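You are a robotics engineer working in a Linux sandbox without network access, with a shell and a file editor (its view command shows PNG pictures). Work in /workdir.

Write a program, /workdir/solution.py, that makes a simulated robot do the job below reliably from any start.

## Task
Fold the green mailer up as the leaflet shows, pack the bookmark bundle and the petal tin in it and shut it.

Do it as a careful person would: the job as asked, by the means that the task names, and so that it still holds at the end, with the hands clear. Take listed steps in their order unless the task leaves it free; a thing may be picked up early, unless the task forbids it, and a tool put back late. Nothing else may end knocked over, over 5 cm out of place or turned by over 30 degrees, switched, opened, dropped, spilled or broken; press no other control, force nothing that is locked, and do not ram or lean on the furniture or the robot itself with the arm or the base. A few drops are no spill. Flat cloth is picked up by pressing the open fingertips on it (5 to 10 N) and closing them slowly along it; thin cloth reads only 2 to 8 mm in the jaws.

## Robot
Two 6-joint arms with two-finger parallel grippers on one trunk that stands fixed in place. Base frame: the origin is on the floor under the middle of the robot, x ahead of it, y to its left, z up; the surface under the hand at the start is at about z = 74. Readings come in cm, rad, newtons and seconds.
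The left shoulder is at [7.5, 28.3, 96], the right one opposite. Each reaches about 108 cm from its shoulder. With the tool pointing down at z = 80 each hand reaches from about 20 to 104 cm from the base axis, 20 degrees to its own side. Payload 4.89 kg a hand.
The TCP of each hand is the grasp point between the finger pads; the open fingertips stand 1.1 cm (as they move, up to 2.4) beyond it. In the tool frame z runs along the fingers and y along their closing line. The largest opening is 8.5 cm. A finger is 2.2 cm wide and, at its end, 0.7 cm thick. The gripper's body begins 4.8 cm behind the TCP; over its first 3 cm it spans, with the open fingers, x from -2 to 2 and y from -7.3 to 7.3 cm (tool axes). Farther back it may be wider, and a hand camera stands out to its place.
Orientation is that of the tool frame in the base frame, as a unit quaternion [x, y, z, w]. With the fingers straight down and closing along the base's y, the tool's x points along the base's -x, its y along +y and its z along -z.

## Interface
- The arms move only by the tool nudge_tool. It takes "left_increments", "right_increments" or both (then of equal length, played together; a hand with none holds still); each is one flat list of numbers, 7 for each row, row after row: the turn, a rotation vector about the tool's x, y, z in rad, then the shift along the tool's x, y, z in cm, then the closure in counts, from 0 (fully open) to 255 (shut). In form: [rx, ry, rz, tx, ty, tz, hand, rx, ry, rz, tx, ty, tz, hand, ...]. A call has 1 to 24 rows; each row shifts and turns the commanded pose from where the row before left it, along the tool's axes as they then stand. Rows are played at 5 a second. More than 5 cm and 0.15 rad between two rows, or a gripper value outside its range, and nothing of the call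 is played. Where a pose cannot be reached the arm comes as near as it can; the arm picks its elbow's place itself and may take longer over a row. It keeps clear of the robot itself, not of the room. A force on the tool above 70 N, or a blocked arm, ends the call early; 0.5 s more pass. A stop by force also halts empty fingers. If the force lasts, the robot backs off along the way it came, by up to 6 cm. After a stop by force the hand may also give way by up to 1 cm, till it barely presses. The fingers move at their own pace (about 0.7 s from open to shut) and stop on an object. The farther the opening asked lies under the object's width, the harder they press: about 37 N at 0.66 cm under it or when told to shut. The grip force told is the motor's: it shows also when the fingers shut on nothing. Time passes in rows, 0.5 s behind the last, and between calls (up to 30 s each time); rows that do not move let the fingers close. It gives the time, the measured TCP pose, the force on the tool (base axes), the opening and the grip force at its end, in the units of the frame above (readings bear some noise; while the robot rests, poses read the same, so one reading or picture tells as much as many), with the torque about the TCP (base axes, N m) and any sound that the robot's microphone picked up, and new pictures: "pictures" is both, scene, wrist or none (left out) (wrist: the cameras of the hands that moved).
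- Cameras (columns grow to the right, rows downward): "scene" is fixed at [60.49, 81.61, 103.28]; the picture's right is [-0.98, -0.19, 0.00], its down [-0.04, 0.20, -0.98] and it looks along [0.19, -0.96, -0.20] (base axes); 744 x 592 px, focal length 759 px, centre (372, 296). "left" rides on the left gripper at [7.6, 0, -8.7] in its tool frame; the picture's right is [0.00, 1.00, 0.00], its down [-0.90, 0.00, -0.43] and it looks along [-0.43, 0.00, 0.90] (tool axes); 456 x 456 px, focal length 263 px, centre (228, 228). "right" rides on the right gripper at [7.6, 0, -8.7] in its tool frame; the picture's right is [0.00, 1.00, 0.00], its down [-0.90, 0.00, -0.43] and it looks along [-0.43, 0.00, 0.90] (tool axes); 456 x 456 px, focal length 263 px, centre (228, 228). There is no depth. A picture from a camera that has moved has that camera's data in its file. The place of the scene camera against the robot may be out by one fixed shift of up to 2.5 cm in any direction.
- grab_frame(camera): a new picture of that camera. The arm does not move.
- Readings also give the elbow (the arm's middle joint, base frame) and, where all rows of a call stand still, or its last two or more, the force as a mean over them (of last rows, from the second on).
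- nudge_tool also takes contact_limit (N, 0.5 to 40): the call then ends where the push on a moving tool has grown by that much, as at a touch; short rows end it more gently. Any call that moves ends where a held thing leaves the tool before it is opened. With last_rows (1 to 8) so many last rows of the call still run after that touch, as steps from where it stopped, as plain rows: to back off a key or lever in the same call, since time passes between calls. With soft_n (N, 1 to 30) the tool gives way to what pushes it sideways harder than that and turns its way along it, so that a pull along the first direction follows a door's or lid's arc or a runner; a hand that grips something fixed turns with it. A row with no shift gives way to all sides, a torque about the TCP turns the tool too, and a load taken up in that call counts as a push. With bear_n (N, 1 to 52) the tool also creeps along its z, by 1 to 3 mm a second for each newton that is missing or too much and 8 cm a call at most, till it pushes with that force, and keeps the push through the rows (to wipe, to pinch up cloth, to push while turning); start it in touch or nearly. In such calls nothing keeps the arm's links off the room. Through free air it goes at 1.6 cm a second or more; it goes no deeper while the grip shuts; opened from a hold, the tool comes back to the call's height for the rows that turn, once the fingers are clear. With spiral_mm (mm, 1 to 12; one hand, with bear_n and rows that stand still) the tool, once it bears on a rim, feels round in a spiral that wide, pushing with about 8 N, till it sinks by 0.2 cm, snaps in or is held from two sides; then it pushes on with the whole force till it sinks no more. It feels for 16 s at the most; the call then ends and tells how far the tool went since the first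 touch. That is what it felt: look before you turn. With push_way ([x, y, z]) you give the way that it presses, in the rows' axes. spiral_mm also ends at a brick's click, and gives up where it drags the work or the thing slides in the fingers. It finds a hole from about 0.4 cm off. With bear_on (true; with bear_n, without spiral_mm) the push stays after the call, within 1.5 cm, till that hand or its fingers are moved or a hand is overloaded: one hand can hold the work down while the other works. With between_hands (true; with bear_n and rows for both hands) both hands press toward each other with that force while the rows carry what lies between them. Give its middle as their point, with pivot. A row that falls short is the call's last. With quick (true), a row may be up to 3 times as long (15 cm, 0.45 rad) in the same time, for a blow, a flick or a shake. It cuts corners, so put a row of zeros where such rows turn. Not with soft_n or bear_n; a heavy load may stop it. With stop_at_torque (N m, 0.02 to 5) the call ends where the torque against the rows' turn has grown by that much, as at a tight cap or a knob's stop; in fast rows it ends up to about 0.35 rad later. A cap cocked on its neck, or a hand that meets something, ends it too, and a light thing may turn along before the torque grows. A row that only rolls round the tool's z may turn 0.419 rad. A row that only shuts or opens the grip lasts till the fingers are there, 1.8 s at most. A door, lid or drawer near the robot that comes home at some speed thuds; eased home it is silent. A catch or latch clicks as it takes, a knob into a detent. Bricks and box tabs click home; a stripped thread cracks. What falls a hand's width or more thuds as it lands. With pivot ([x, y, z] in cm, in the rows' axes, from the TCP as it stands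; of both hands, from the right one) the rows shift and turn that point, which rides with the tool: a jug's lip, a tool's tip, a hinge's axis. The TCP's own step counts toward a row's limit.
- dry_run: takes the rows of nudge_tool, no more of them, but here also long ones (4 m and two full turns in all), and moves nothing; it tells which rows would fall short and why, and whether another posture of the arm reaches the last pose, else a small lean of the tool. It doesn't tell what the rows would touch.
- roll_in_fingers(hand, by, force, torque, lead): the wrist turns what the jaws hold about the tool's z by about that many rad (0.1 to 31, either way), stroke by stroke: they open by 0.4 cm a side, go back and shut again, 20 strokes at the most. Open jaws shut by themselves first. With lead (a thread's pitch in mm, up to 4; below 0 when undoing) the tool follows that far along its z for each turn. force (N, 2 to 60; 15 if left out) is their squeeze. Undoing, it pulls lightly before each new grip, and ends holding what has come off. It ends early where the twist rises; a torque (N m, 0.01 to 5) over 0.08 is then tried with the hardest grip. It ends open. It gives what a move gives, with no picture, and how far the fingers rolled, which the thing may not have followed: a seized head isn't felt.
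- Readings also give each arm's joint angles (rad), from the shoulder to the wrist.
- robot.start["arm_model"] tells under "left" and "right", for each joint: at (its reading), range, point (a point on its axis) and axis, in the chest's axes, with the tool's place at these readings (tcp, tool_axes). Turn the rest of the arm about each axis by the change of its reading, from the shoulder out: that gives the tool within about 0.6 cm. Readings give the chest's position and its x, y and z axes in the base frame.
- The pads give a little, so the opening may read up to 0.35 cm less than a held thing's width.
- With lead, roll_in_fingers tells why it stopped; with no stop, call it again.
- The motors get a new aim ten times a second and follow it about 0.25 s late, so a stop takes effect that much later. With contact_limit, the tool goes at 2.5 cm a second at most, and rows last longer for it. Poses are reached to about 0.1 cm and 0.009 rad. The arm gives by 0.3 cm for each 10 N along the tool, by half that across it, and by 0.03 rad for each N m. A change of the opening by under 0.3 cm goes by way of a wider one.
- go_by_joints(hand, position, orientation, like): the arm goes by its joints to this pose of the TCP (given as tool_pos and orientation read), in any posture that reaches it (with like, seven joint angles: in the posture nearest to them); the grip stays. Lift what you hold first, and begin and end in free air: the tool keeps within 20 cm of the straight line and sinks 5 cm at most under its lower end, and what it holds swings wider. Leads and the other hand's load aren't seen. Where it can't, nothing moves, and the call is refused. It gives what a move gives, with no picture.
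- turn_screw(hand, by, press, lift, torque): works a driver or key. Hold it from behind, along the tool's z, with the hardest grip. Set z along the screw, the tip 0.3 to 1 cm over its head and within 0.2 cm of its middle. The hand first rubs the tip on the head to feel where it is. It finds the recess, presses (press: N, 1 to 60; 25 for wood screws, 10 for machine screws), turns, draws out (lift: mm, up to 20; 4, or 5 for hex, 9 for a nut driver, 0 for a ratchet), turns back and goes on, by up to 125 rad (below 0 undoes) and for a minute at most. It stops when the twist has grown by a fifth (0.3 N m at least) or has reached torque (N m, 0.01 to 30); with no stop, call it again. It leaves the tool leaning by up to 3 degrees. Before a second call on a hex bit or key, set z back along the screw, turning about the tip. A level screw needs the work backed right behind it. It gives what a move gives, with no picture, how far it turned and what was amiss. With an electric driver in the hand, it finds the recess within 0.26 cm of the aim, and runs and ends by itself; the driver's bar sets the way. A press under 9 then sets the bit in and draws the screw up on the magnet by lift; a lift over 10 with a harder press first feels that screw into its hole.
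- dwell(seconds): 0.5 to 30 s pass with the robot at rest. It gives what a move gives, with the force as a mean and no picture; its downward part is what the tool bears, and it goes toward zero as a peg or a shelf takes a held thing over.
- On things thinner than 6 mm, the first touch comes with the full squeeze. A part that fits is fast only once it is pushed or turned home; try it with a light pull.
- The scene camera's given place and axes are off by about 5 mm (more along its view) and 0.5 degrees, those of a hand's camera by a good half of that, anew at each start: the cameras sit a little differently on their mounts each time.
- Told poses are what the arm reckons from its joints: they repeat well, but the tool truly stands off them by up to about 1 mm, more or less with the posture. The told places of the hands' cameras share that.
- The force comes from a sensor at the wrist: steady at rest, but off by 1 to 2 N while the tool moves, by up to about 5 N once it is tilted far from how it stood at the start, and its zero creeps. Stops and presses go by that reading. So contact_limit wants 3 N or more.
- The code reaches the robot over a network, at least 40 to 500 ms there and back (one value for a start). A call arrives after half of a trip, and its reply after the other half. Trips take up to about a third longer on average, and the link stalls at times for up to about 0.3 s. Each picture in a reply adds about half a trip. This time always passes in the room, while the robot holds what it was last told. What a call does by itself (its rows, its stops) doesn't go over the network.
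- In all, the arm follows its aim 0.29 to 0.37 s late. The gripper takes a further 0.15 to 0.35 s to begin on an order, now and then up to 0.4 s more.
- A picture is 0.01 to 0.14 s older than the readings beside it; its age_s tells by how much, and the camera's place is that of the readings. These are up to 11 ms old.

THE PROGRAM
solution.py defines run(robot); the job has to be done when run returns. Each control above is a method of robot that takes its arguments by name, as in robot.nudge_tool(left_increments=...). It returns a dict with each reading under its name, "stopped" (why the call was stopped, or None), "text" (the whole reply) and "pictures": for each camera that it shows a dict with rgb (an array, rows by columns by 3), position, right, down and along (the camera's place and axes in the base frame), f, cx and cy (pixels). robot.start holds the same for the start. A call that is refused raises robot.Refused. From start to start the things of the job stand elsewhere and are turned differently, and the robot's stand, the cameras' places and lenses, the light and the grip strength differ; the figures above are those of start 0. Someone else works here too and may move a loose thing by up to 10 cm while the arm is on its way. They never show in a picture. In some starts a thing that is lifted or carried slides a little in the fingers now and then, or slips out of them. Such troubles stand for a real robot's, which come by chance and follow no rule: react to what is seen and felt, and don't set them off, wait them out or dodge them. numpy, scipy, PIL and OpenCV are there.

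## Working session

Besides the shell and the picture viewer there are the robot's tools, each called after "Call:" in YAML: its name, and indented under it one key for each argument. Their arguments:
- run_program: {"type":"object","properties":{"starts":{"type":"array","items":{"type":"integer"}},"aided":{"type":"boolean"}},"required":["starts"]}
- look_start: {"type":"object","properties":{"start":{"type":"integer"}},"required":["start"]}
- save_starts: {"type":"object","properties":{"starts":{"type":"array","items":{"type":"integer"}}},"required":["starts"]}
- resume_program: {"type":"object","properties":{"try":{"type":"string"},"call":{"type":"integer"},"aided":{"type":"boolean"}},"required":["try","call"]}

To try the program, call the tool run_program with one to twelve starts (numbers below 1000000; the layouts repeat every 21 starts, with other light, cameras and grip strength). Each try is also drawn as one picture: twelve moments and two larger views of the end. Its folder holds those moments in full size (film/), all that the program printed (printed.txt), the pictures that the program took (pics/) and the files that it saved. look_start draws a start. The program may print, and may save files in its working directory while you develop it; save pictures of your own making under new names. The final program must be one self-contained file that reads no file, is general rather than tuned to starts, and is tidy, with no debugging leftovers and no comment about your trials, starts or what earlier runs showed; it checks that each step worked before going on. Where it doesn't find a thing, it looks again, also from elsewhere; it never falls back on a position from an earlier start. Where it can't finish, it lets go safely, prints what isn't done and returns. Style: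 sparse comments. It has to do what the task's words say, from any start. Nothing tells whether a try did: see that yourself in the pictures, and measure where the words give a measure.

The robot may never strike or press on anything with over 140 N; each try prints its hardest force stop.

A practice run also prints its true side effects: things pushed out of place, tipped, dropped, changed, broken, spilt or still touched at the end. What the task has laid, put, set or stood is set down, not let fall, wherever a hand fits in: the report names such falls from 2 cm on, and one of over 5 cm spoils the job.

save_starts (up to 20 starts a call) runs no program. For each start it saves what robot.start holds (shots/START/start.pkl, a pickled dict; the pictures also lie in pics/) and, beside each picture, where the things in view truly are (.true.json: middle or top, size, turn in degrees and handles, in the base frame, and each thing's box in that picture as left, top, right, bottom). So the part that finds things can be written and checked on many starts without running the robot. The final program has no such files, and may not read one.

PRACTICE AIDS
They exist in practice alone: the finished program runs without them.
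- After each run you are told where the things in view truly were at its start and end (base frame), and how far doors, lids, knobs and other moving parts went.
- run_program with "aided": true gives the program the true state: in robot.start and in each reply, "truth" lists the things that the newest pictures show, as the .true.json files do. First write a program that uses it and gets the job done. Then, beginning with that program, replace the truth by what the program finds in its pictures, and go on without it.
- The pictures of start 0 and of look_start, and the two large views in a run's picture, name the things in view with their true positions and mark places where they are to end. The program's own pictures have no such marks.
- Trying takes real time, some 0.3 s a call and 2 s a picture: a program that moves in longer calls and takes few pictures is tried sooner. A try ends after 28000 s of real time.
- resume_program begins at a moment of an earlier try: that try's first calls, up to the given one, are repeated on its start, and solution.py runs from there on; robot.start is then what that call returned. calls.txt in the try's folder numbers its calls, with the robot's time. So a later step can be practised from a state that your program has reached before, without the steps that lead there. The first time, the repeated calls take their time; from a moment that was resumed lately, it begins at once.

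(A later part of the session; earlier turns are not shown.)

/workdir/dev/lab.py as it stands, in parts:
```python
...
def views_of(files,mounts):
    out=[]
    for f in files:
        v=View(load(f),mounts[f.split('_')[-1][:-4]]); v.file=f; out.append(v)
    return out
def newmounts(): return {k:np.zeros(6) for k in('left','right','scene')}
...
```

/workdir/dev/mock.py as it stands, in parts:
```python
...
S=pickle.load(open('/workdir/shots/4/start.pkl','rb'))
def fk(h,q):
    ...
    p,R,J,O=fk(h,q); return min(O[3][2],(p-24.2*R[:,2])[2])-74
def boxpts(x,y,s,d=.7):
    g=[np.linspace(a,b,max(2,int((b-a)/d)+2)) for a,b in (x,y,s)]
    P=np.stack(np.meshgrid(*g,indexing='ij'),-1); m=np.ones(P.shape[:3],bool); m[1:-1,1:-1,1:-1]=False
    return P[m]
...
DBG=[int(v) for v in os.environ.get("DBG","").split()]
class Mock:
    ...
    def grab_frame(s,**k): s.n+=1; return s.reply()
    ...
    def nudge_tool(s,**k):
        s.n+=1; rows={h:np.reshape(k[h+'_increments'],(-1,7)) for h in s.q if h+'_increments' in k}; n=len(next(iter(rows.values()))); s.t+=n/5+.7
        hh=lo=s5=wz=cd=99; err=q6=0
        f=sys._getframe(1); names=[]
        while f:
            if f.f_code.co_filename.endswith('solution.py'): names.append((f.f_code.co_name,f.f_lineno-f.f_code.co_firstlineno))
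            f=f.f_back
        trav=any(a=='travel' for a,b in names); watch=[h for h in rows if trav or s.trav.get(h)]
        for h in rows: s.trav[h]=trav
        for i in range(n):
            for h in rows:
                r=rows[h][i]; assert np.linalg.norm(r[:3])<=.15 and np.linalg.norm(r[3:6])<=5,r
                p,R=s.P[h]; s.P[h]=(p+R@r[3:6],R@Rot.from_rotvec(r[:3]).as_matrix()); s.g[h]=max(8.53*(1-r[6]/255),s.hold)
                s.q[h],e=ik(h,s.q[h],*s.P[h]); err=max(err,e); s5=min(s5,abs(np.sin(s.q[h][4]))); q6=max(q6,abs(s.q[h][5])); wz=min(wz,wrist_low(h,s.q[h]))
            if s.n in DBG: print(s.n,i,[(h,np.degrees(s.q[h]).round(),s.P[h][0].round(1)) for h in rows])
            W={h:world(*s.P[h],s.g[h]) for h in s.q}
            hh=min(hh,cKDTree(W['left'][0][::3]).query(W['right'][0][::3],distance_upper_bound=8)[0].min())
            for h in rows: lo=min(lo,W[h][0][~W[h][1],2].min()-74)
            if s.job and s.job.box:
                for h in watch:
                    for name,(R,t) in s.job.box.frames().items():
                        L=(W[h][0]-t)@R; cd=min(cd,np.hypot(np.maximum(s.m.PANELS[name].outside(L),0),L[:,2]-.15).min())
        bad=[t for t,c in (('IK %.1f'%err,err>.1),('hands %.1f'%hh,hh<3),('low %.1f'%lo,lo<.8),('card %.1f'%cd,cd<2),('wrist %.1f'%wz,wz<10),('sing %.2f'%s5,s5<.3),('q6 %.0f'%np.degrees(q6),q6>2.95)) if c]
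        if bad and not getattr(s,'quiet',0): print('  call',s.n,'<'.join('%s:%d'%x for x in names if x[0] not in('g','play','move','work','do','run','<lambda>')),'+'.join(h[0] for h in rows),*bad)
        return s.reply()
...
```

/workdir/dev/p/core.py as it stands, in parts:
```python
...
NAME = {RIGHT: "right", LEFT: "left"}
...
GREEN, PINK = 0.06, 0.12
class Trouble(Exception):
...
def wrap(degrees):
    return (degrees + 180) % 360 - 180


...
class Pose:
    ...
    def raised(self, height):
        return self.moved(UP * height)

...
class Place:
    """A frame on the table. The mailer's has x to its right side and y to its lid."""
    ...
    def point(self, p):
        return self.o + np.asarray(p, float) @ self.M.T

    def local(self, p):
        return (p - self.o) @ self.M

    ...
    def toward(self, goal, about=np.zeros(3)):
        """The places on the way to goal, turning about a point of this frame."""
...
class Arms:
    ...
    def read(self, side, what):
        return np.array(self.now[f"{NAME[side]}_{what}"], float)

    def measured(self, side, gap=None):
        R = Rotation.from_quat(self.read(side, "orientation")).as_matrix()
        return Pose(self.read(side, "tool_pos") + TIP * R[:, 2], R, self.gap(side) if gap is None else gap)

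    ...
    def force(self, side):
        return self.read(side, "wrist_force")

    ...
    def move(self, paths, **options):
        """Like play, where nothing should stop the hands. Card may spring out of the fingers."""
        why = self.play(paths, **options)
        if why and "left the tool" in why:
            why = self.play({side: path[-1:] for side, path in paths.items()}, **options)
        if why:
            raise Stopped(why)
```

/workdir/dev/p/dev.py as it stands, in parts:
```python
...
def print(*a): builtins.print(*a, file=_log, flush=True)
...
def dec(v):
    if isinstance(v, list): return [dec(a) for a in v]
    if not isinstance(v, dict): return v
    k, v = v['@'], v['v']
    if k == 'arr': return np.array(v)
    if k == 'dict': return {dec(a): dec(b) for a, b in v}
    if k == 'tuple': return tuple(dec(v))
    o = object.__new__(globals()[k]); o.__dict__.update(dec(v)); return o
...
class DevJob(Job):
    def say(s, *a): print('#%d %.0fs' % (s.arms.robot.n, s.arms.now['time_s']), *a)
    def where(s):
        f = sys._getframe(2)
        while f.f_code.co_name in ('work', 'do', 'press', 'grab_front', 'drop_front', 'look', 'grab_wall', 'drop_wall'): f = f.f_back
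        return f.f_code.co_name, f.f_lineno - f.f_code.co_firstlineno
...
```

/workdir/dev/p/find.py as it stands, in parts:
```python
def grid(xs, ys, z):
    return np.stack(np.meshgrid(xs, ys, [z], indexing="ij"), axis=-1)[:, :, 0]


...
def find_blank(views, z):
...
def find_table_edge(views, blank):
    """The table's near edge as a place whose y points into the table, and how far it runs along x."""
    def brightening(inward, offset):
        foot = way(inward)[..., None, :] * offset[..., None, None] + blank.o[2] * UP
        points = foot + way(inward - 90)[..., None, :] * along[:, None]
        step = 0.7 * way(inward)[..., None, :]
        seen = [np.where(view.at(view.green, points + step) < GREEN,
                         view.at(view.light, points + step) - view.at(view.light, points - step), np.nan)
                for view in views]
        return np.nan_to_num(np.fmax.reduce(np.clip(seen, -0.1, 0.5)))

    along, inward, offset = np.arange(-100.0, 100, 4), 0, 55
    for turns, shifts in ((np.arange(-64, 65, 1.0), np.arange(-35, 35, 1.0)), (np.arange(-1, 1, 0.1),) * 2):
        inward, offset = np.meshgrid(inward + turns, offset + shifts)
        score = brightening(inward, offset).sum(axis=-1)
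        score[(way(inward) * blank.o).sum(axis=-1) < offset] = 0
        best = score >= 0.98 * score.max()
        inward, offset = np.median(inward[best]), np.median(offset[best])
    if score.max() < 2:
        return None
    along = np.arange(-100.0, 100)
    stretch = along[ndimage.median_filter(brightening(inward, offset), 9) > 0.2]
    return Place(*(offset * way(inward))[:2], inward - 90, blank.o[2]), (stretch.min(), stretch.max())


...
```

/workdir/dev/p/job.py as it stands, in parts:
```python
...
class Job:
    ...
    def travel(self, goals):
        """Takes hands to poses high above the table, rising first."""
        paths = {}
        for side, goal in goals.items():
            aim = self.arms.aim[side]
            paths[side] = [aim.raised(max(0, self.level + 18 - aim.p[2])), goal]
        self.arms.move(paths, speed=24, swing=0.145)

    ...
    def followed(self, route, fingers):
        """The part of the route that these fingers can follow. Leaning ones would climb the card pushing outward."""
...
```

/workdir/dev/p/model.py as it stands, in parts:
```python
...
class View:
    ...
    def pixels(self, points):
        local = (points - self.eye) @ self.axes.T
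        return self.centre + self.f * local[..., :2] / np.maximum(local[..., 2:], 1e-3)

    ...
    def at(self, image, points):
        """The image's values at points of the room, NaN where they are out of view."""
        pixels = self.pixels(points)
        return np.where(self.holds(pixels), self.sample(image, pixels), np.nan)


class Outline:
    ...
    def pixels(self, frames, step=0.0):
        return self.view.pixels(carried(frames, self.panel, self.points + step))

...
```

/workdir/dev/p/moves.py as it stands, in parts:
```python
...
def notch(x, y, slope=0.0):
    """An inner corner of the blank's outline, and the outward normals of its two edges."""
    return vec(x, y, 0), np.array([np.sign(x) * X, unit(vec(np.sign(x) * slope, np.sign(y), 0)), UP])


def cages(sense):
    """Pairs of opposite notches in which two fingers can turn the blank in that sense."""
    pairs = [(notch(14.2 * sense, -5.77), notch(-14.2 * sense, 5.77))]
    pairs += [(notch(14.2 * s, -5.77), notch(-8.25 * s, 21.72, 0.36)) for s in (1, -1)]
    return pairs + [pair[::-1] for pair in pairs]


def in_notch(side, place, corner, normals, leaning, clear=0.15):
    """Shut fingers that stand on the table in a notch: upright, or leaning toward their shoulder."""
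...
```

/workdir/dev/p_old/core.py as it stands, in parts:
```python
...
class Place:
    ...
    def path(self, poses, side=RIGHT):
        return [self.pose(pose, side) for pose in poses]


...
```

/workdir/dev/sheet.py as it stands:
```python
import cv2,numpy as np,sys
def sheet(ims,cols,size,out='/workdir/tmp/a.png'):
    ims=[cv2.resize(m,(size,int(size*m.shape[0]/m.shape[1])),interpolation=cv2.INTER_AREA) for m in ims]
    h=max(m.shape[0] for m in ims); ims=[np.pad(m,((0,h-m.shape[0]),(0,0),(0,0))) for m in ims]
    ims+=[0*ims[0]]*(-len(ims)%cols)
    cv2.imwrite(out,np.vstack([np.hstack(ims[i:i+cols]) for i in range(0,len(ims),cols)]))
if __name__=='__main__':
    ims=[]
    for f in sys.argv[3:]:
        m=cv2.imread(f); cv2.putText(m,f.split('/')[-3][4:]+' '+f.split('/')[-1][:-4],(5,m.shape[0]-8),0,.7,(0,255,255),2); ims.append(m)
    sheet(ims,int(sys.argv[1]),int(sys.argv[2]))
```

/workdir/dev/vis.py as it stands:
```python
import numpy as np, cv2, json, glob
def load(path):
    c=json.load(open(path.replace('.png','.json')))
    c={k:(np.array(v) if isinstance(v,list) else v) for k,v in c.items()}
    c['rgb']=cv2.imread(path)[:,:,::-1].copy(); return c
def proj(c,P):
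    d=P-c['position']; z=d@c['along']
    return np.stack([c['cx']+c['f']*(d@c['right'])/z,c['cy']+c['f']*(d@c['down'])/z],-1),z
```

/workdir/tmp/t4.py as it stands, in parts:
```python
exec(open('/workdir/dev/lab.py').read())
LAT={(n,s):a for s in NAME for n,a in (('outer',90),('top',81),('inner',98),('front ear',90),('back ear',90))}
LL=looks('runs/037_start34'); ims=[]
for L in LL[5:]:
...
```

View /workdir/tmp/a.png

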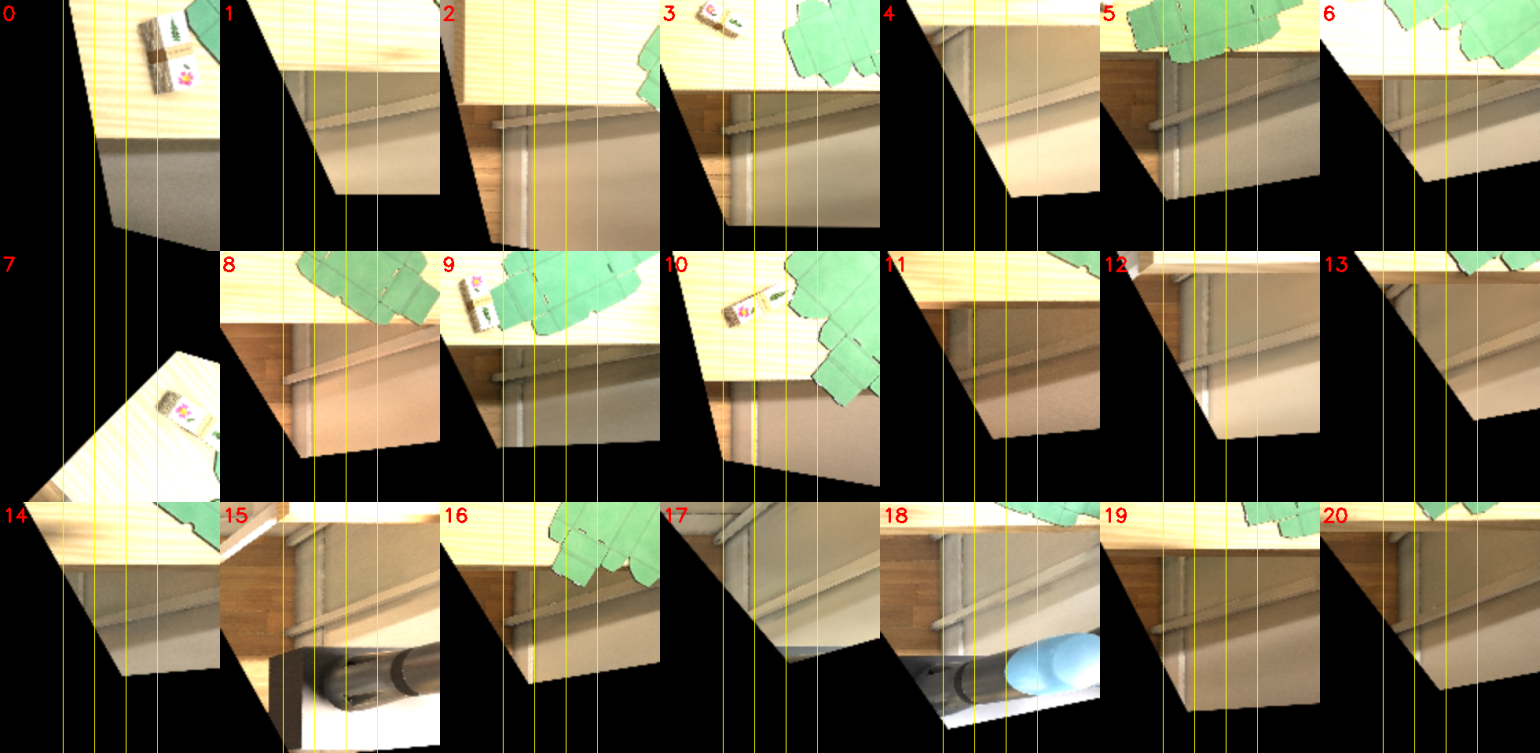

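```bash
cd /workdir; cat > tmp/t5.py <<'EOF'
exec(open('/workdir/dev/lab.py').read())
from vis import proj
ims=[]
for d in sorted(glob.glob('runs/041*'))+['runs/037_start34','runs/036_start28']:
    ck=dec(json.load(open(d+'/ck_1.json'))['state']); e=ck['edge']; print(d,e.o[:2],round(e.yaw,1),ck['extent'])
    f=[f for f in sorted(glob.glob(d+'/pics/*right.png')) if '/000_' not in f][0]; c=load(f)
    for z in (0,74):
        xs,ys=np.arange(130,0,-.5),np.arange(-20,-100,-.5)
        P=grid(xs,ys,z); px,_=proj(c,P); im=cv2.remap(c['rgb'][:,:,::-1],px[...,0].astype('f'),px[...,1].astype('f'),cv2.INTER_LINEAR)
        for y in (-50,-60,-70): cv2.line(im,(2*(-20-y),0),(2*(-20-y),400),(255,0,0),1)
        cv2.putText(im,d[-2:],(3,25),0,.8,(0,0,255),2); ims.append(im)
sheet(ims[::2]+ims[1::2],8,190)
EOF
python3 tmp/t5.py
```

```text
runs/041_start21 [59.9 -0. ] -90.0 (-60.0, 58.0)
runs/041_start22 [59.25 -0.  ] -90.0 (-60.0, 57.0)
runs/041_start23 [64.3  -0.22] -90.2 (-60.0, 58.0)
runs/041_start24 [59.7 -0. ] -90.0 (-50.0, 61.0)
runs/041_start29 [60.    0.42] -89.6 (-49.0, 61.0)
runs/041_start4 [59.18  1.45] -88.6 (-42.0, 60.0)
runs/037_start34 [58.9 -0.1] -90.1 (-50.0, 60.0)Traceback (most recent call last):
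  File "/workdir/tmp/t5.py", line 5, in <module>
    ck=dec(json.load(open(d+'/ck_1.json'))['state']); e=ck['edge']; print(d,e.o[:2],round(e.yaw,1),ck['extent'])
                     ~~~~^^^^^^^^^^^^^^^^
FileNotFoundError: [Errno 2] No such file or directory: 'runs/036_start28/ck_1.json'
```

View /workdir/tmp/a.png

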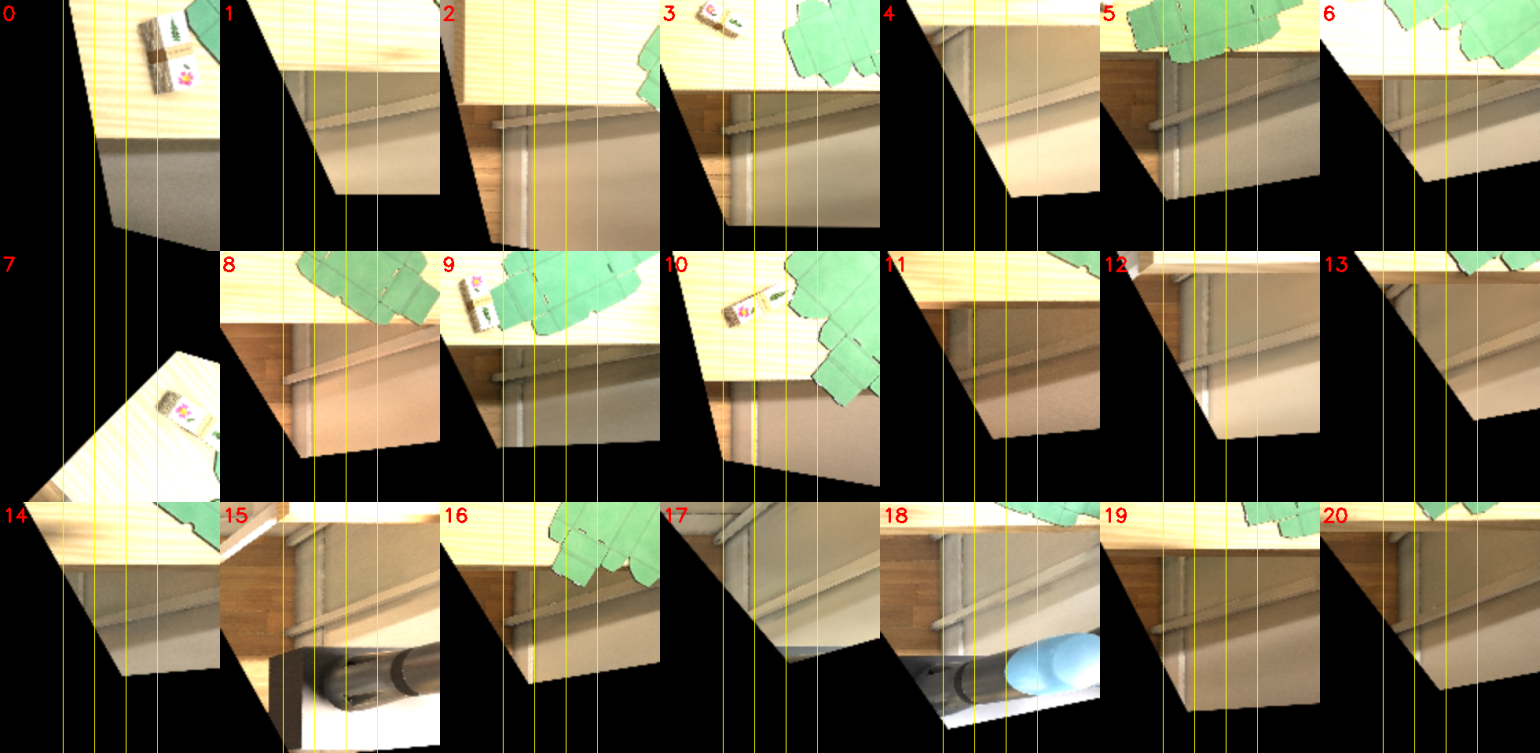

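```bash
cd /workdir; sed -i "s/,'runs\/036_start28'//" tmp/t5.py; sed -i 's/,8,190/,7,215/' tmp/t5.py; python3 tmp/t5.py >/dev/null
```

```text
(no output)
```

View /workdir/tmp/a.png

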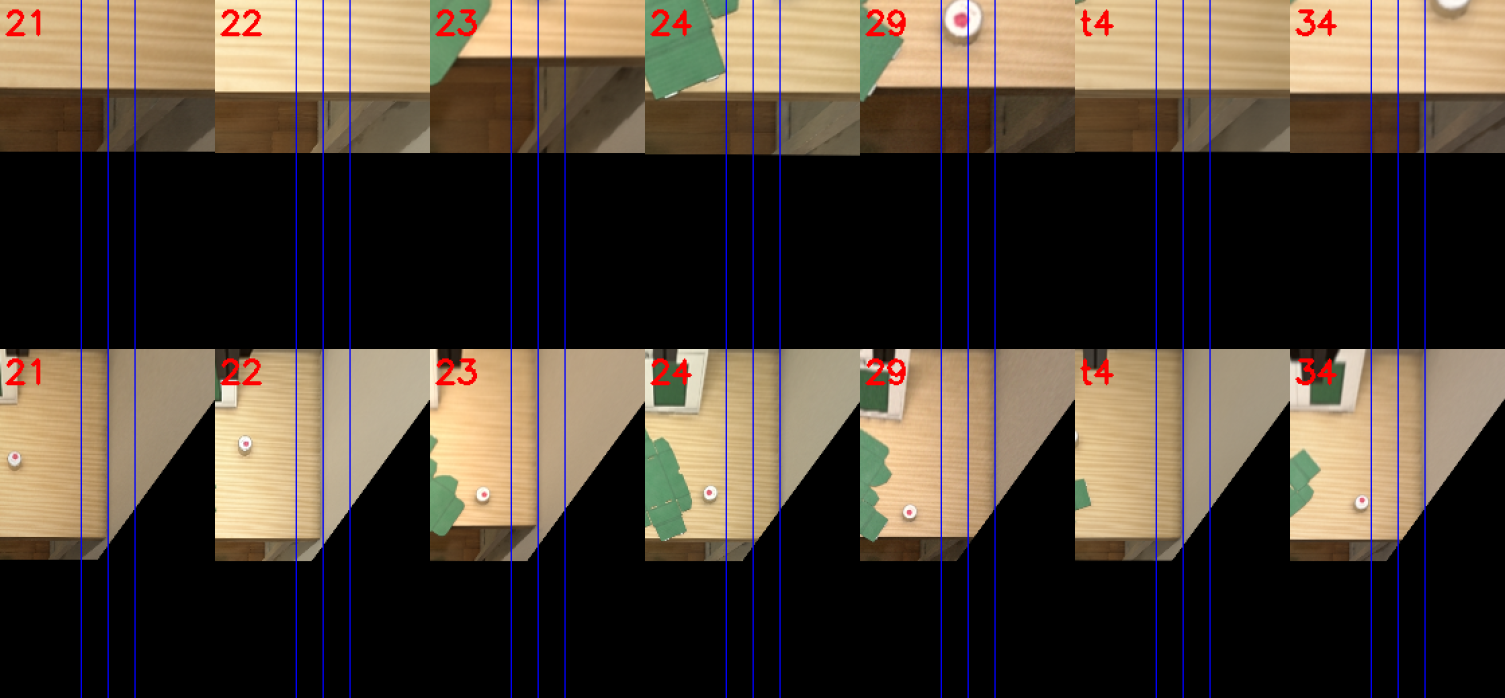

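```bash
cd /workdir/dev; python3 - <<'EOF'
s=open('mock.py').read()
s=s.replace('''def boxpts(''','''def arm_y(h,q):
    p,R,J,O=fk(h,q); m=S['arm_model'][h]; a=J[3:,1]/20; a2=J[3:,4]/20
    def cyl(c,ax,l,r): return c[1]-l*abs(ax[1])-r*np.sqrt(max(0,1-ax[1]**2))
    return min(cyl(O[3],a,5.5,4.2),cyl(O[2],a,6.5,5.8),cyl(O[4],a2,5.5,4.0),cyl(p-24.2*R[:,2],R[:,2],5.5,4.0))
def boxpts(''')
s=s.replace("hh=lo=s5=wz=cd=99;","hh=lo=s5=wz=cd=wy=99;")
s=s.replace("            if s.n in DBG:","            if 'right' in rows: wy=min(wy,arm_y('right',s.q['right']))\n            if s.n in DBG:")
s=s.replace("if s.n in DBG: print(s.n,i,","if s.n in DBG: print(s.n,i,round(arm_y('right',s.q['right']),1),")
s=s.replace("bad=[t for t,c in (","bad=[t for t,c in (('WALL %.1f'%wy,wy<float(os.environ.get('WALL',-56.5))),")
open('mock.py','w').write(s)
EOF
./mk final; python3 mock.py 0 11 0 2>&1 | grep WALL | cut -c1-110; DBG=97 python3 mock.py 12 7 0 | cut -c1-20 | head -0
```

```text
  call 2 travel:6<rest:1<shift:2<make_room:12 r WALL -57.4
  call 11 travel:6<spot:7<pick:2<shift:4<make_room:12 r WALL -57.4
  call 28 travel:6<rest:1<calibrate:4<bring_blank:4 r WALL -57.4
  call 42 travel:6<rest:1<tow:2<raise_back:1 r WALL -57.4
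  call 48 travel:6<views_of_box:2<look:2<tow:8<raise_back:1 l+r WALL -57.4
  call 49 travel:6<rest:1<raise_back:3 r WALL -57.4
  call 50 raise_back:4 l+r WALL -58.2
  call 53 raise_back:6 l+r WALL -60.2 low -2.6
  call 54 raise_back:7 r WALL -56.7 low -0.4
  call 60 travel:6<rest:1<tow:2<raise_back:12 r WALL -57.4
  call 66 travel:6<views_of_box:2<look:2<tow:8<raise_back:12 l+r WALL -57.4
  call 67 travel:6<rest:1<turn_ears_of:1<turn_ears:2 l+r WALL -57.4
  call 79 travel:6<rest:1<turn_ears_of:1<turn_ears:2 l+r WALL -57.4
  call 83 turn_ears_of:5<turn_ears:2 r WALL -57.4 card 0.1
  call 91 travel:6<rest:1<square_walls:2<roll_sides:1 l+r WALL -57.4
  call 94 square_walls:4<roll_sides:1 l+r WALL -62.0
  call 95 square_walls:4<roll_sides:1 l+r WALL -59.1
  call 96 square_walls:6<roll_sides:1 r WALL -57.4 wrist 9.9 sing 0.25
  call 106 square_walls:16<roll_sides:1 r WALL -58.6 sing 0.25
  call 107 grab_front:1<square_walls:17<roll_sides:1 r WALL -58.1
  call 113 roll_side:3<roll_sides:2 r WALL -59.4
  call 114 roll_side:4<roll_sides:2 l+r WALL -59.5
  call 115 roll_side:5<roll_sides:2 r WALL -57.8
  call 139 travel:6<rest:1<pack:2 r WALL -57.4
  call 149 travel:6<views_of_box:2<look:2<pack:11 l+r WALL -57.4
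  call 160 travel:6<rest:1<fold_wings:1 l+r WALL -57.4
  call 180 travel:6<rest:1<shut_lid:1 r WALL -57.4
```

```bash
cd /workdir; cat > tmp/x.py <<'EOF'
def slide_dbg(s):
    def paths(places, height=0.0, **options):
        return {side: [in_notch(side, place, *finger, **options).raised(height) for place in places] for side, finger in fingers.items()}
    route = s.route()
    choices = [{RIGHT: (*right, leaning == RIGHT), LEFT: (*left, leaning == LEFT)}
               for leaning in (None, RIGHT, LEFT) for right, left in cages(np.sign(wrap(route[-1].yaw - route[0].yaw)) or 1)]
    fingers = max(choices, key=lambda fingers: len(s.followed(route, fingers)))
    route = s.followed(route, fingers); a=s.arms
    s.travel({side: path[0] for side, path in paths(route[:1], 8, clear=1.2).items()})
    a.move(paths(route[:1], clear=1.2), speed=8)
    for k in range(0,len(route),3):
        a.move(paths(route[max(0,k-2):k+1]), speed=10)
        for h in NAME: a.robot.grab_frame(camera=NAME[h])
        m=a.robot.T.get('mailer'); P=Place(*m['centre'][:2],m['yaw'],74)
        s.say(k,route[k].o[:2],round(route[k].yaw),m['centre'],m['yaw'],[ (P.local(a.measured(h).p),a.force(h).round()) for h in NAME])
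    raise Trouble('end')
DevJob.slide_blank=slide_dbg
EOF
cd dev; EXTRA=tmp/x.py ./mk "" 041_start24 2
```

```text
resume 041_start24 18
```

Call:
resume_program:
  try: "041_start24"
  call: 18
  aided: true

```text
start 24: the program ran to its end; ended at 66 s after 26 calls; force stops 0; side effects: none; picture: runs/042_start24/film.png
truly, at the start (base frame, cm): green mailer middle [80.2, -22.5, 74.1], turned 22.0 degrees; bookmark bundle middle [79.6, 24.1, 74.8], turned 62.0 degrees; green mailer inside top [80.1, -22.1, 74.3], turned 22.0 degrees; petal tin middle [75.2, -43.4, 74.9], turned 10.0 degrees; green mailer left inner wall middle [63.0, -29.6, 74.1], turned to 0.0 degrees (shut 90.0, open 0.0); green mailer left wall top middle [65.9, -28.4, 74.1], turned to 0.0 degrees (shut 90.0, open 0.0); green mailer tuck flap middle [70.8, 0.6, 74.1], turned to -0.0 degrees (shut 90.0, open 0.0); green mailer left outer wall middle [68.9, -27.1, 74.1], turned to -0.0 degrees (shut 90.0, open 0.0); green mailer left front ear middle [72.8, -34.6, 74.1], turned to -0.0 degrees (shut 90.0, open 0.0); green mailer left lid wing middle [64.2, -10.7, 74.1], turned to 0.0 degrees (shut 90.0, open 0.0); green mailer left back ear middle [66.4, -19.1, 74.1], turned to 0.0 degrees (shut 90.0, open 0.0); green mailer lid middle [73.8, -6.8, 74.1], turned to -0.0 degrees (shut 90.0, open 0.0); green mailer right lid wing middle [83.3, -2.8, 74.1], turned to 0.0 degrees (shut 90.0, open 0.0)
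truly, at the end (base frame, cm): green mailer middle [78.0, -15.9, 74.2], turned 12.0 degrees; bookmark bundle middle [82.8, 34.9, 74.8], turned 72.0 degrees; green mailer inside top [77.9, -15.5, 74.3], turned 12.0 degrees; petal tin middle [75.2, -43.4, 74.9], turned 10.0 degrees; green mailer left back ear middle [65.0, -10.1, 74.2], turned to 0.0 degrees (shut 90.0, open 0.0); green mailer left lid wing middle [64.3, -1.5, 74.2], turned to 0.0 degrees (shut 90.0, open 0.0); green mailer right lid wing middle [84.5, 3.0, 74.2], turned to 0.0 degrees (shut 90.0, open 0.0); green mailer left inner wall middle [59.8, -19.9, 74.2], turned to 0.1 degrees (shut 90.0, open 0.0); green mailer left wall top middle [62.9, -19.2, 74.2], turned to -0.1 degrees (shut 90.0, open 0.0); green mailer left outer wall middle [66.1, -18.5, 74.2], turned to 0.0 degrees (shut 90.0, open 0.0); green mailer tuck flap middle [72.7, 8.5, 74.2], turned to 0.0 degrees (shut 90.0, open 0.0); green mailer right back ear middle [87.4, -5.2, 74.2], turned to 0.0 degrees (shut 90.0, open 0.0); green mailer lid middle [74.4, 0.7, 74.2], turned to 0.0 degrees (shut 90.0, open 0.0); green mailer back wall middle [76.2, -7.5, 74.1], turned to -0.0 degrees (shut 90.0, open 0.0); green mailer left front ear middle [68.6, -26.6, 74.2], turned to 0.1 degrees (shut 90.0, open 0.0); green mailer right wall top middle [93.2, -12.6, 74.1], turned to 0.0 degrees (shut 90.0, open 0.0)
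truly, parts that move: green mailer left inner wall turns from 90 (shut) to 0 (open) degrees: 0 at the start, 0 to 0.2 on the way, 0.1 at the end; green mailer left wall top turns from 90 (shut) to 0 (open) degrees: 0 at the start, -0.1 to 0.1 on the way, -0.1 at the end; green mailer tuck flap turns from 90 (shut) to 0 (open) degrees: -0 at the start, -0 to -0 on the way, 0 at the end; green mailer left outer wall turns from 90 (shut) to 0 (open) degrees: -0 at the start, -0 to -0 on the way, 0 at the end; green mailer left front ear turns from 90 (shut) to 0 (open) degrees: -0 at the start, -0 to 0.1 on the way, 0.1 at the end; green mailer left lid wing turns from 90 (shut) to 0 (open) degrees: 0 at the start, 0 to 0 on the way, 0 at the end; green mailer left back ear turns from 90 (shut) to 0 (open) degrees: 0 at the start, 0 to 0 on the way, 0 at the end; green mailer lid turns from 90 (shut) to 0 (open) degrees: -0 at the start, -0 to -0 on the way, 0 at the end
```

```bash
cd /workdir; dev/last 250; d=$(ls -d runs/*/ | tail -1); python3 dev/sheet.py 5 310 $(ls $d/pics/*right.png | tail -5) $(ls $d/pics/*left.png | tail -5)
```

```text
#21 46s blank M 80.2 -22.5 0.0 22 t0 | | err 0.10 0.13 0.2 
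#26 53s 0 [80.25 -22.35] 22 [80.2, -22.5, 74.1] 22.0 [(array([-15.41, -6.53, 0.12]), array([-0., 0., 0])), (array([9.42, 22.77, -0.04]), array([1., 0., 0]))]
#29 55s 3 [79.11 -16.95] 22 [80.2, -20.5, 74.2] 20.0 [(array([-15.04, -3.47, 0.28]), array([1., -2., 6])), (array([8.75, 26.59, 0.02]), array([0., -1., 0]))]
#32 58s 6 [77.98 -11.55] 22 [80.1, -18.9, 74.1] 18.0 [(array([-14.72, 0.08, 0.31]), array([0., -2., 5])), (array([8 , 30.72, -0.01]), array([0., -0., 0]))]
#35 60s 9 [76.85 -6.15] 22 [79.9, -17.2, 74.1] 16.0 [(array([-14.59, 3.35, 0.27]), array([-0., -4., 6])), (array([7.09, 34.77, 0.02]), array([0., -1., 0]))]
#38 62s 12 [75.72 -4.59] 13 [78.7, -16.2, 74.2] 14.0 [(array([-15.73, 5.71, 0.27]), array([3., -1., 6])), (array([9.97, 33.95, -0.01]), array([0., -1., 1]))]
#41 64s 15 [74.55 -4.7] -2 [78.0, -15.9, 74.2] 12.0 [(array([-17.89, 8.76, 0.03]), array([-0., -0., -0])), (array([13.38, 30.78, 0.01]), array([0., -0., 0]))]
#44 66s 18 [73.38 -4.51] -16 [78.0, -15.9, 74.2] 12.0 [(array([-19.15, 13.22, 0.03]), array([-0., -0., 0])), (array([16.62, 27.25, -0.02]), array([0., -0., -0]))]
#44 66s TROUBLE Trouble('end') slide_dbg:1318 < bring_blank:941 < run:1297
```

View /workdir/tmp/a.png

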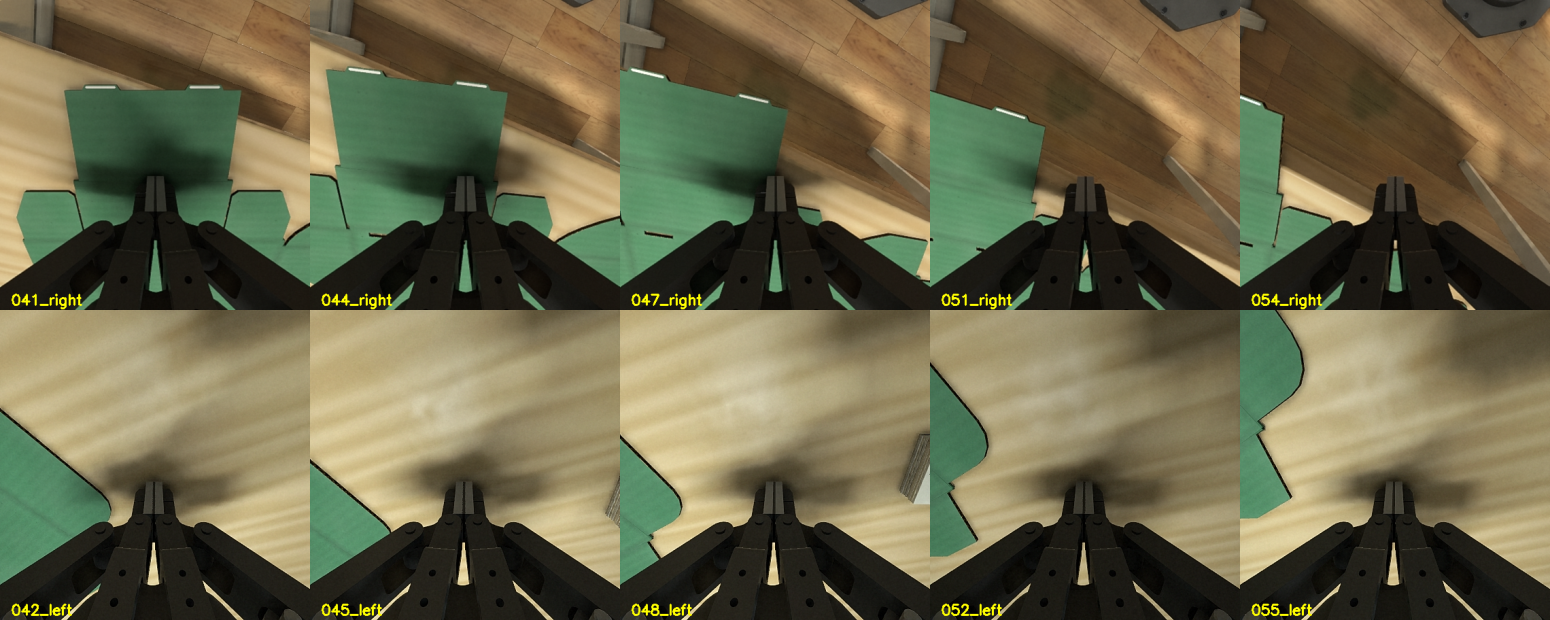

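```bash
cd /workdir; cat > tmp/x.py <<'EOF'
def slide_dbg(s):
    def paths(places, height=0.0, **options):
        return {side: [in_notch(side, place, *finger, **options).raised(height) for place in places] for side, finger in fingers.items()}
    def here():
        a.robot.grab_frame(camera='scene'); m=a.robot.T.get('mailer'); return Place(*m['centre'][:2],m['yaw'],74)
    a=s.arms; right,left=notch(-14.2,-5.77),notch(8.25,21.72,.36); fingers={RIGHT:(*right,False),LEFT:(*left,False)}
    P0=s.box
    for h,sp in ((-.15,10),(0,3),(-.15,3),(-.3,10),(-.08,6)):
        P=here(); s.travel({side: path[0] for side, path in paths([P], 8, clear=1.2).items()})
        a.move(paths([P],h,clear=1.2), speed=8); a.move(paths([P],h), speed=sp)
        out=[]; prev=P
        for G in (Place(78,-13,22,74),Place(76,-11,2,74),Place(78,-14,22,74),P0):
            a.move(paths(prev.toward(G),h), speed=sp); Q=here(); prev=G
            out.append('%s %+d z%.2f,%.2f F%.0f,%.0f'%(G.local(Q.o)[:2].round(1),wrap(Q.yaw-G.yaw),*[a.measured(k).p[2]-74 for k in NAME],*[a.force(k)[2] for k in NAME]))
        s.say(h,sp,' | '.join(out)); a.move(paths([prev],4,clear=1.2), speed=10)
    raise Trouble('end')
DevJob.slide_blank=slide_dbg
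EOF
cd dev; EXTRA=tmp/x.py ./mk "" 041_start24 2
```

```text
resume 041_start24 18
```

Call:
resume_program:
  try: "041_start24"
  call: 18
  aided: true

```text
start 24: the program ran to its end; ended at 139 s after 57 calls; force stops 0; side effects: none; picture: runs/043_start24/film.png
truly, at the start (base frame, cm): green mailer middle [80.2, -22.5, 74.1], turned 22.0 degrees; bookmark bundle middle [79.6, 24.1, 74.8], turned 62.0 degrees; green mailer inside top [80.1, -22.1, 74.3], turned 22.0 degrees; petal tin middle [75.2, -43.4, 74.9], turned 10.0 degrees; green mailer left inner wall middle [63.0, -29.6, 74.1], turned to 0.0 degrees (shut 90.0, open 0.0); green mailer left wall top middle [65.9, -28.4, 74.1], turned to 0.0 degrees (shut 90.0, open 0.0); green mailer tuck flap middle [70.8, 0.6, 74.1], turned to -0.0 degrees (shut 90.0, open 0.0); green mailer left outer wall middle [68.9, -27.1, 74.1], turned to -0.0 degrees (shut 90.0, open 0.0); green mailer left front ear middle [72.8, -34.6, 74.1], turned to -0.0 degrees (shut 90.0, open 0.0); green mailer left lid wing middle [64.2, -10.7, 74.1], turned to 0.0 degrees (shut 90.0, open 0.0); green mailer left back ear middle [66.4, -19.1, 74.1], turned to 0.0 degrees (shut 90.0, open 0.0); green mailer lid middle [73.8, -6.8, 74.1], turned to -0.0 degrees (shut 90.0, open 0.0); green mailer right lid wing middle [83.3, -2.8, 74.1], turned to 0.0 degrees (shut 90.0, open 0.0)
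truly, at the end (base frame, cm): green mailer middle [82.5, -26.3, 74.2], turned 9.0 degrees; bookmark bundle middle [82.8, 34.9, 74.8], turned 72.0 degrees; green mailer inside top [82.4, -25.9, 74.3], turned 9.0 degrees; petal tin middle [75.2, -43.4, 74.9], turned 10.0 degrees; green mailer left front ear middle [72.4, -36.4, 74.2], turned to 0.5 degrees (shut 90.0, open 0.0); green mailer left wall top middle [67.1, -28.6, 74.2], turned to 0.4 degrees (shut 90.0, open 0.0); green mailer left inner wall middle [64.0, -29.1, 74.3], turned to -0.1 degrees (shut 90.0, open 0.0); green mailer left outer wall middle [70.3, -28.2, 74.2], turned to 0.5 degrees (shut 90.0, open 0.0); green mailer tuck flap middle [78.7, -1.6, 74.2], turned to -0.0 degrees (shut 90.0, open 0.0); green mailer right lid wing middle [90.1, -7.9, 74.2], turned to 0.1 degrees (shut 90.0, open 0.0); green mailer lid middle [79.9, -9.6, 74.2], turned to 0.1 degrees (shut 90.0, open 0.0); green mailer front wall middle [83.7, -34.7, 74.2], turned to 0.1 degrees (shut 90.0, open 0.0); green mailer left back ear middle [69.8, -19.7, 74.2], turned to 0.4 degrees (shut 90.0, open 0.0); green mailer right back ear middle [92.5, -16.3, 74.2], turned to 0.0 degrees (shut 90.0, open 0.0); green mailer back wall middle [81.2, -17.8, 74.2], turned to -0.1 degrees (shut 90.0, open 0.0); green mailer left lid wing middle [69.7, -11.0, 74.2], turned to 0.1 degrees (shut 90.0, open 0.0)
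truly, parts that move: green mailer left inner wall turns from 90 (shut) to 0 (open) degrees: 0 at the start, -0.1 to 0.1 on the way, -0.1 at the end; green mailer left wall top turns from 90 (shut) to 0 (open) degrees: 0 at the start, -0.1 to 0.5 on the way, 0.4 at the end; green mailer tuck flap turns from 90 (shut) to 0 (open) degrees: -0 at the start, -0 to 0.1 on the way, -0 at the end; green mailer left outer wall turns from 90 (shut) to 0 (open) degrees: -0 at the start, -0.1 to 0.5 on the way, 0.5 at the end; green mailer left front ear turns from 90 (shut) to 0 (open) degrees: -0 at the start, -0 to 0.5 on the way, 0.5 at the end; green mailer left lid wing turns from 90 (shut) to 0 (open) degrees: 0 at the start, 0 to 0.1 on the way, 0.1 at the end; green mailer left back ear turns from 90 (shut) to 0 (open) degrees: 0 at the start, 0 to 0.4 on the way, 0.4 at the end; green mailer lid turns from 90 (shut) to 0 (open) degrees: -0 at the start, -0 to 0.1 on the way, 0.1 at the end
```

```bash
cd /workdir; dev/last 250
```

```text
#21 46s blank M 80.2 -22.5 0.0 22 t0 | | err 0.09 0.13 0.2 
#33 63s -0.15 10 [-0.1 -0.5] -1 z0.00,-0.06 F3,3 | [-0.2 0] +0 z-0.01,-0.06 F3,2 | [-0.1 0.1] -1 z-0.02,-0.04 F3,3 | [-0.1 0.1] +0 z-0.01,-0.05 F3,4
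#46 90s 0 3 [-0.3 -4.1] -3 z0.29,-0.01 F6,1 | [0 -3] +10 z0.30,0.04 F6,0 | [-0.2 -2.2] -2 z0.29,0.00 F7,0 | [-0.2 1] +0 z0.09,0.20 F-0,5
#59 117s -0.15 3 [0 -0.5] -1 z0.00,-0.06 F3,2 | [-0.2 0] +1 z0.00,-0.06 F4,2 | [-0.3 0.1] +2 z0.00,-0.08 F4,3 | [-0.2 0] +1 z-0.03,-0.06 F3,3
#72 135s -0.3 10 [0.6 -4.2] -12 z0.02,-0.05 F7,5 | [0.8 -4.2] -13 z0.00,-0.05 F8,4 | [0.9 -4.1] -13 z0.00,-0.06 F9,5 | [0.9 -4.2] -13 z0.01,-0.05 F6,6
 #75 NOTE left hand out of reach, approached as far as the arm can: row 6 (row 6: joint 3 at its end (1 is at the shoulder); short by 4.2 cm and 0.0 rad)
#75 139s TROUBLE Stopped('out of reach') move:222 < travel:821 < slide_dbg:1311 < bring_blank:941 < run:1297
```

```bash
cd /workdir; cat > tmp/t5.py <<'EOF'
exec(open('/workdir/dev/lab.py').read())
d='runs/041_start4'; fs=[f for f in sorted(glob.glob(d+'/pics/*.png')) if '/000_' not in f][:2]
V=views_of(fs,newmounts()); b=find_blank(V,74); e,ex=find_table_edge(V,b); print(e.o,e.yaw,ex)
ims=[]
for v in V:
    im=cv2.resize(v.rgb.astype(np.uint8)[:,:,::-1],None,fx=2,fy=2)
    for p in v.pixels(e.point(grid(np.arange(-70,70,3),[0],0)[:,0])): cv2.circle(im,tuple((2*p).astype(int)),2,(0,0,255),-1)
    ims.append(im)
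sheet(ims,2,700)
EOF
python3 tmp/t5.py
```

```text
[59.18  1.45 74.  ] -88.6 (np.float64(-42.0), np.float64(60.0))
```

View /workdir/tmp/a.png

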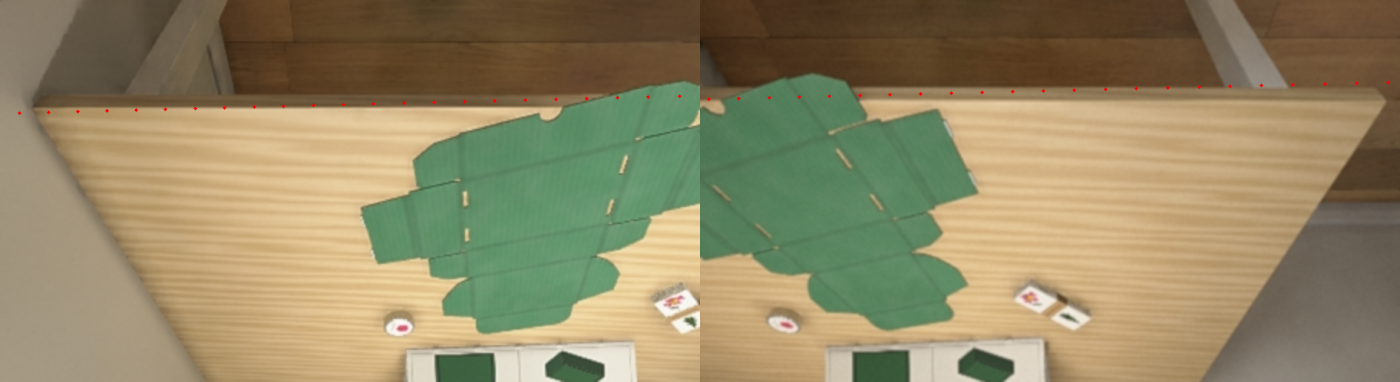

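```bash
cd /workdir; python3 - <<'EOF'
s=open('dev/p/find.py').read()
old=s[s.index("        seen = [np.where(view.at(view.green, points + step)"):s.index("    along, inward, offset = np.arange(-100.0, 100, 4)")]
new='''        seen = []
        for view in views:
            outer, inner, deeper = (view.at(view.light, points + k * step) for k in (-1, 1, 4))
            rise = inner - outer - np.maximum(deeper - inner, 0)
            seen.append(np.where(view.at(view.green, points + step) < GREEN, rise, np.nan))
        return np.nan_to_num(np.fmax.reduce(np.clip(seen, -0.1, 0.5)))

'''
s=s.replace(old,new); open('dev/p/find.py','w').write(s)
EOF
cat > tmp/t5.py <<'EOF'
exec(open('/workdir/dev/lab.py').read())
for d in sorted(glob.glob('runs/03[679]*')+glob.glob('runs/041*')):
    fs=[f for f in sorted(glob.glob(d+'/pics/*.png')) if '/000_' not in f][:2]
    V=views_of(fs,newmounts()); b=find_blank(V,74)
    if b: e,ex=find_table_edge(V,b); print(d[5:],e.o[:2],'%.1f'%e.yaw,*ex)
EOF
python3 tmp/t5.py
```

```text
036_start21 [60.    0.63] -89.4 -54.0 56.0
036_start23 [64.4  -0.22] -90.2 -58.0 57.0
036_start24 [59.8   0.42] -89.6 -49.0 56.0
036_start28 [ 42.79 -42.2 ] -134.6 -69.0 -16.0
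036_start29 [60.2   0.63] -89.4 -49.0 56.0
036_start31 [64.5  -0.34] -90.3 -56.0 57.0
036_start37 [64.9   0.17] -89.8 -54.0 58.0
036_start38 [59.6   0.52] -89.5 -54.0 56.0
037_start22 [59.3  -0.05] -90.0 -60.0 57.0
037_start34 [58.9 -0.1] -90.1 -50.0 60.0
039_start22 [59.3  -0.05] -90.0 -60.0 57.0
039_start24 [59.5 -0. ] -90.0 -50.0 61.0
039_start34 [59.1   0.05] -90.0 -50.0 60.0
039_start37 [65.    0.45] -89.6 -54.0 64.0
041_start21 [59.9  0.1] -89.9 -60.0 58.0
041_start22 [59.25 -0.  ] -90.0 -60.0 57.0
041_start23 [64.4  -0.22] -90.2 -60.0 58.0
041_start24 [59.7 -0.1] -90.1 -50.0 61.0
041_start29 [60.2   0.32] -89.7 -49.0 61.0
041_start4 [59.3   0.62] -89.4 -59.0 58.0
```

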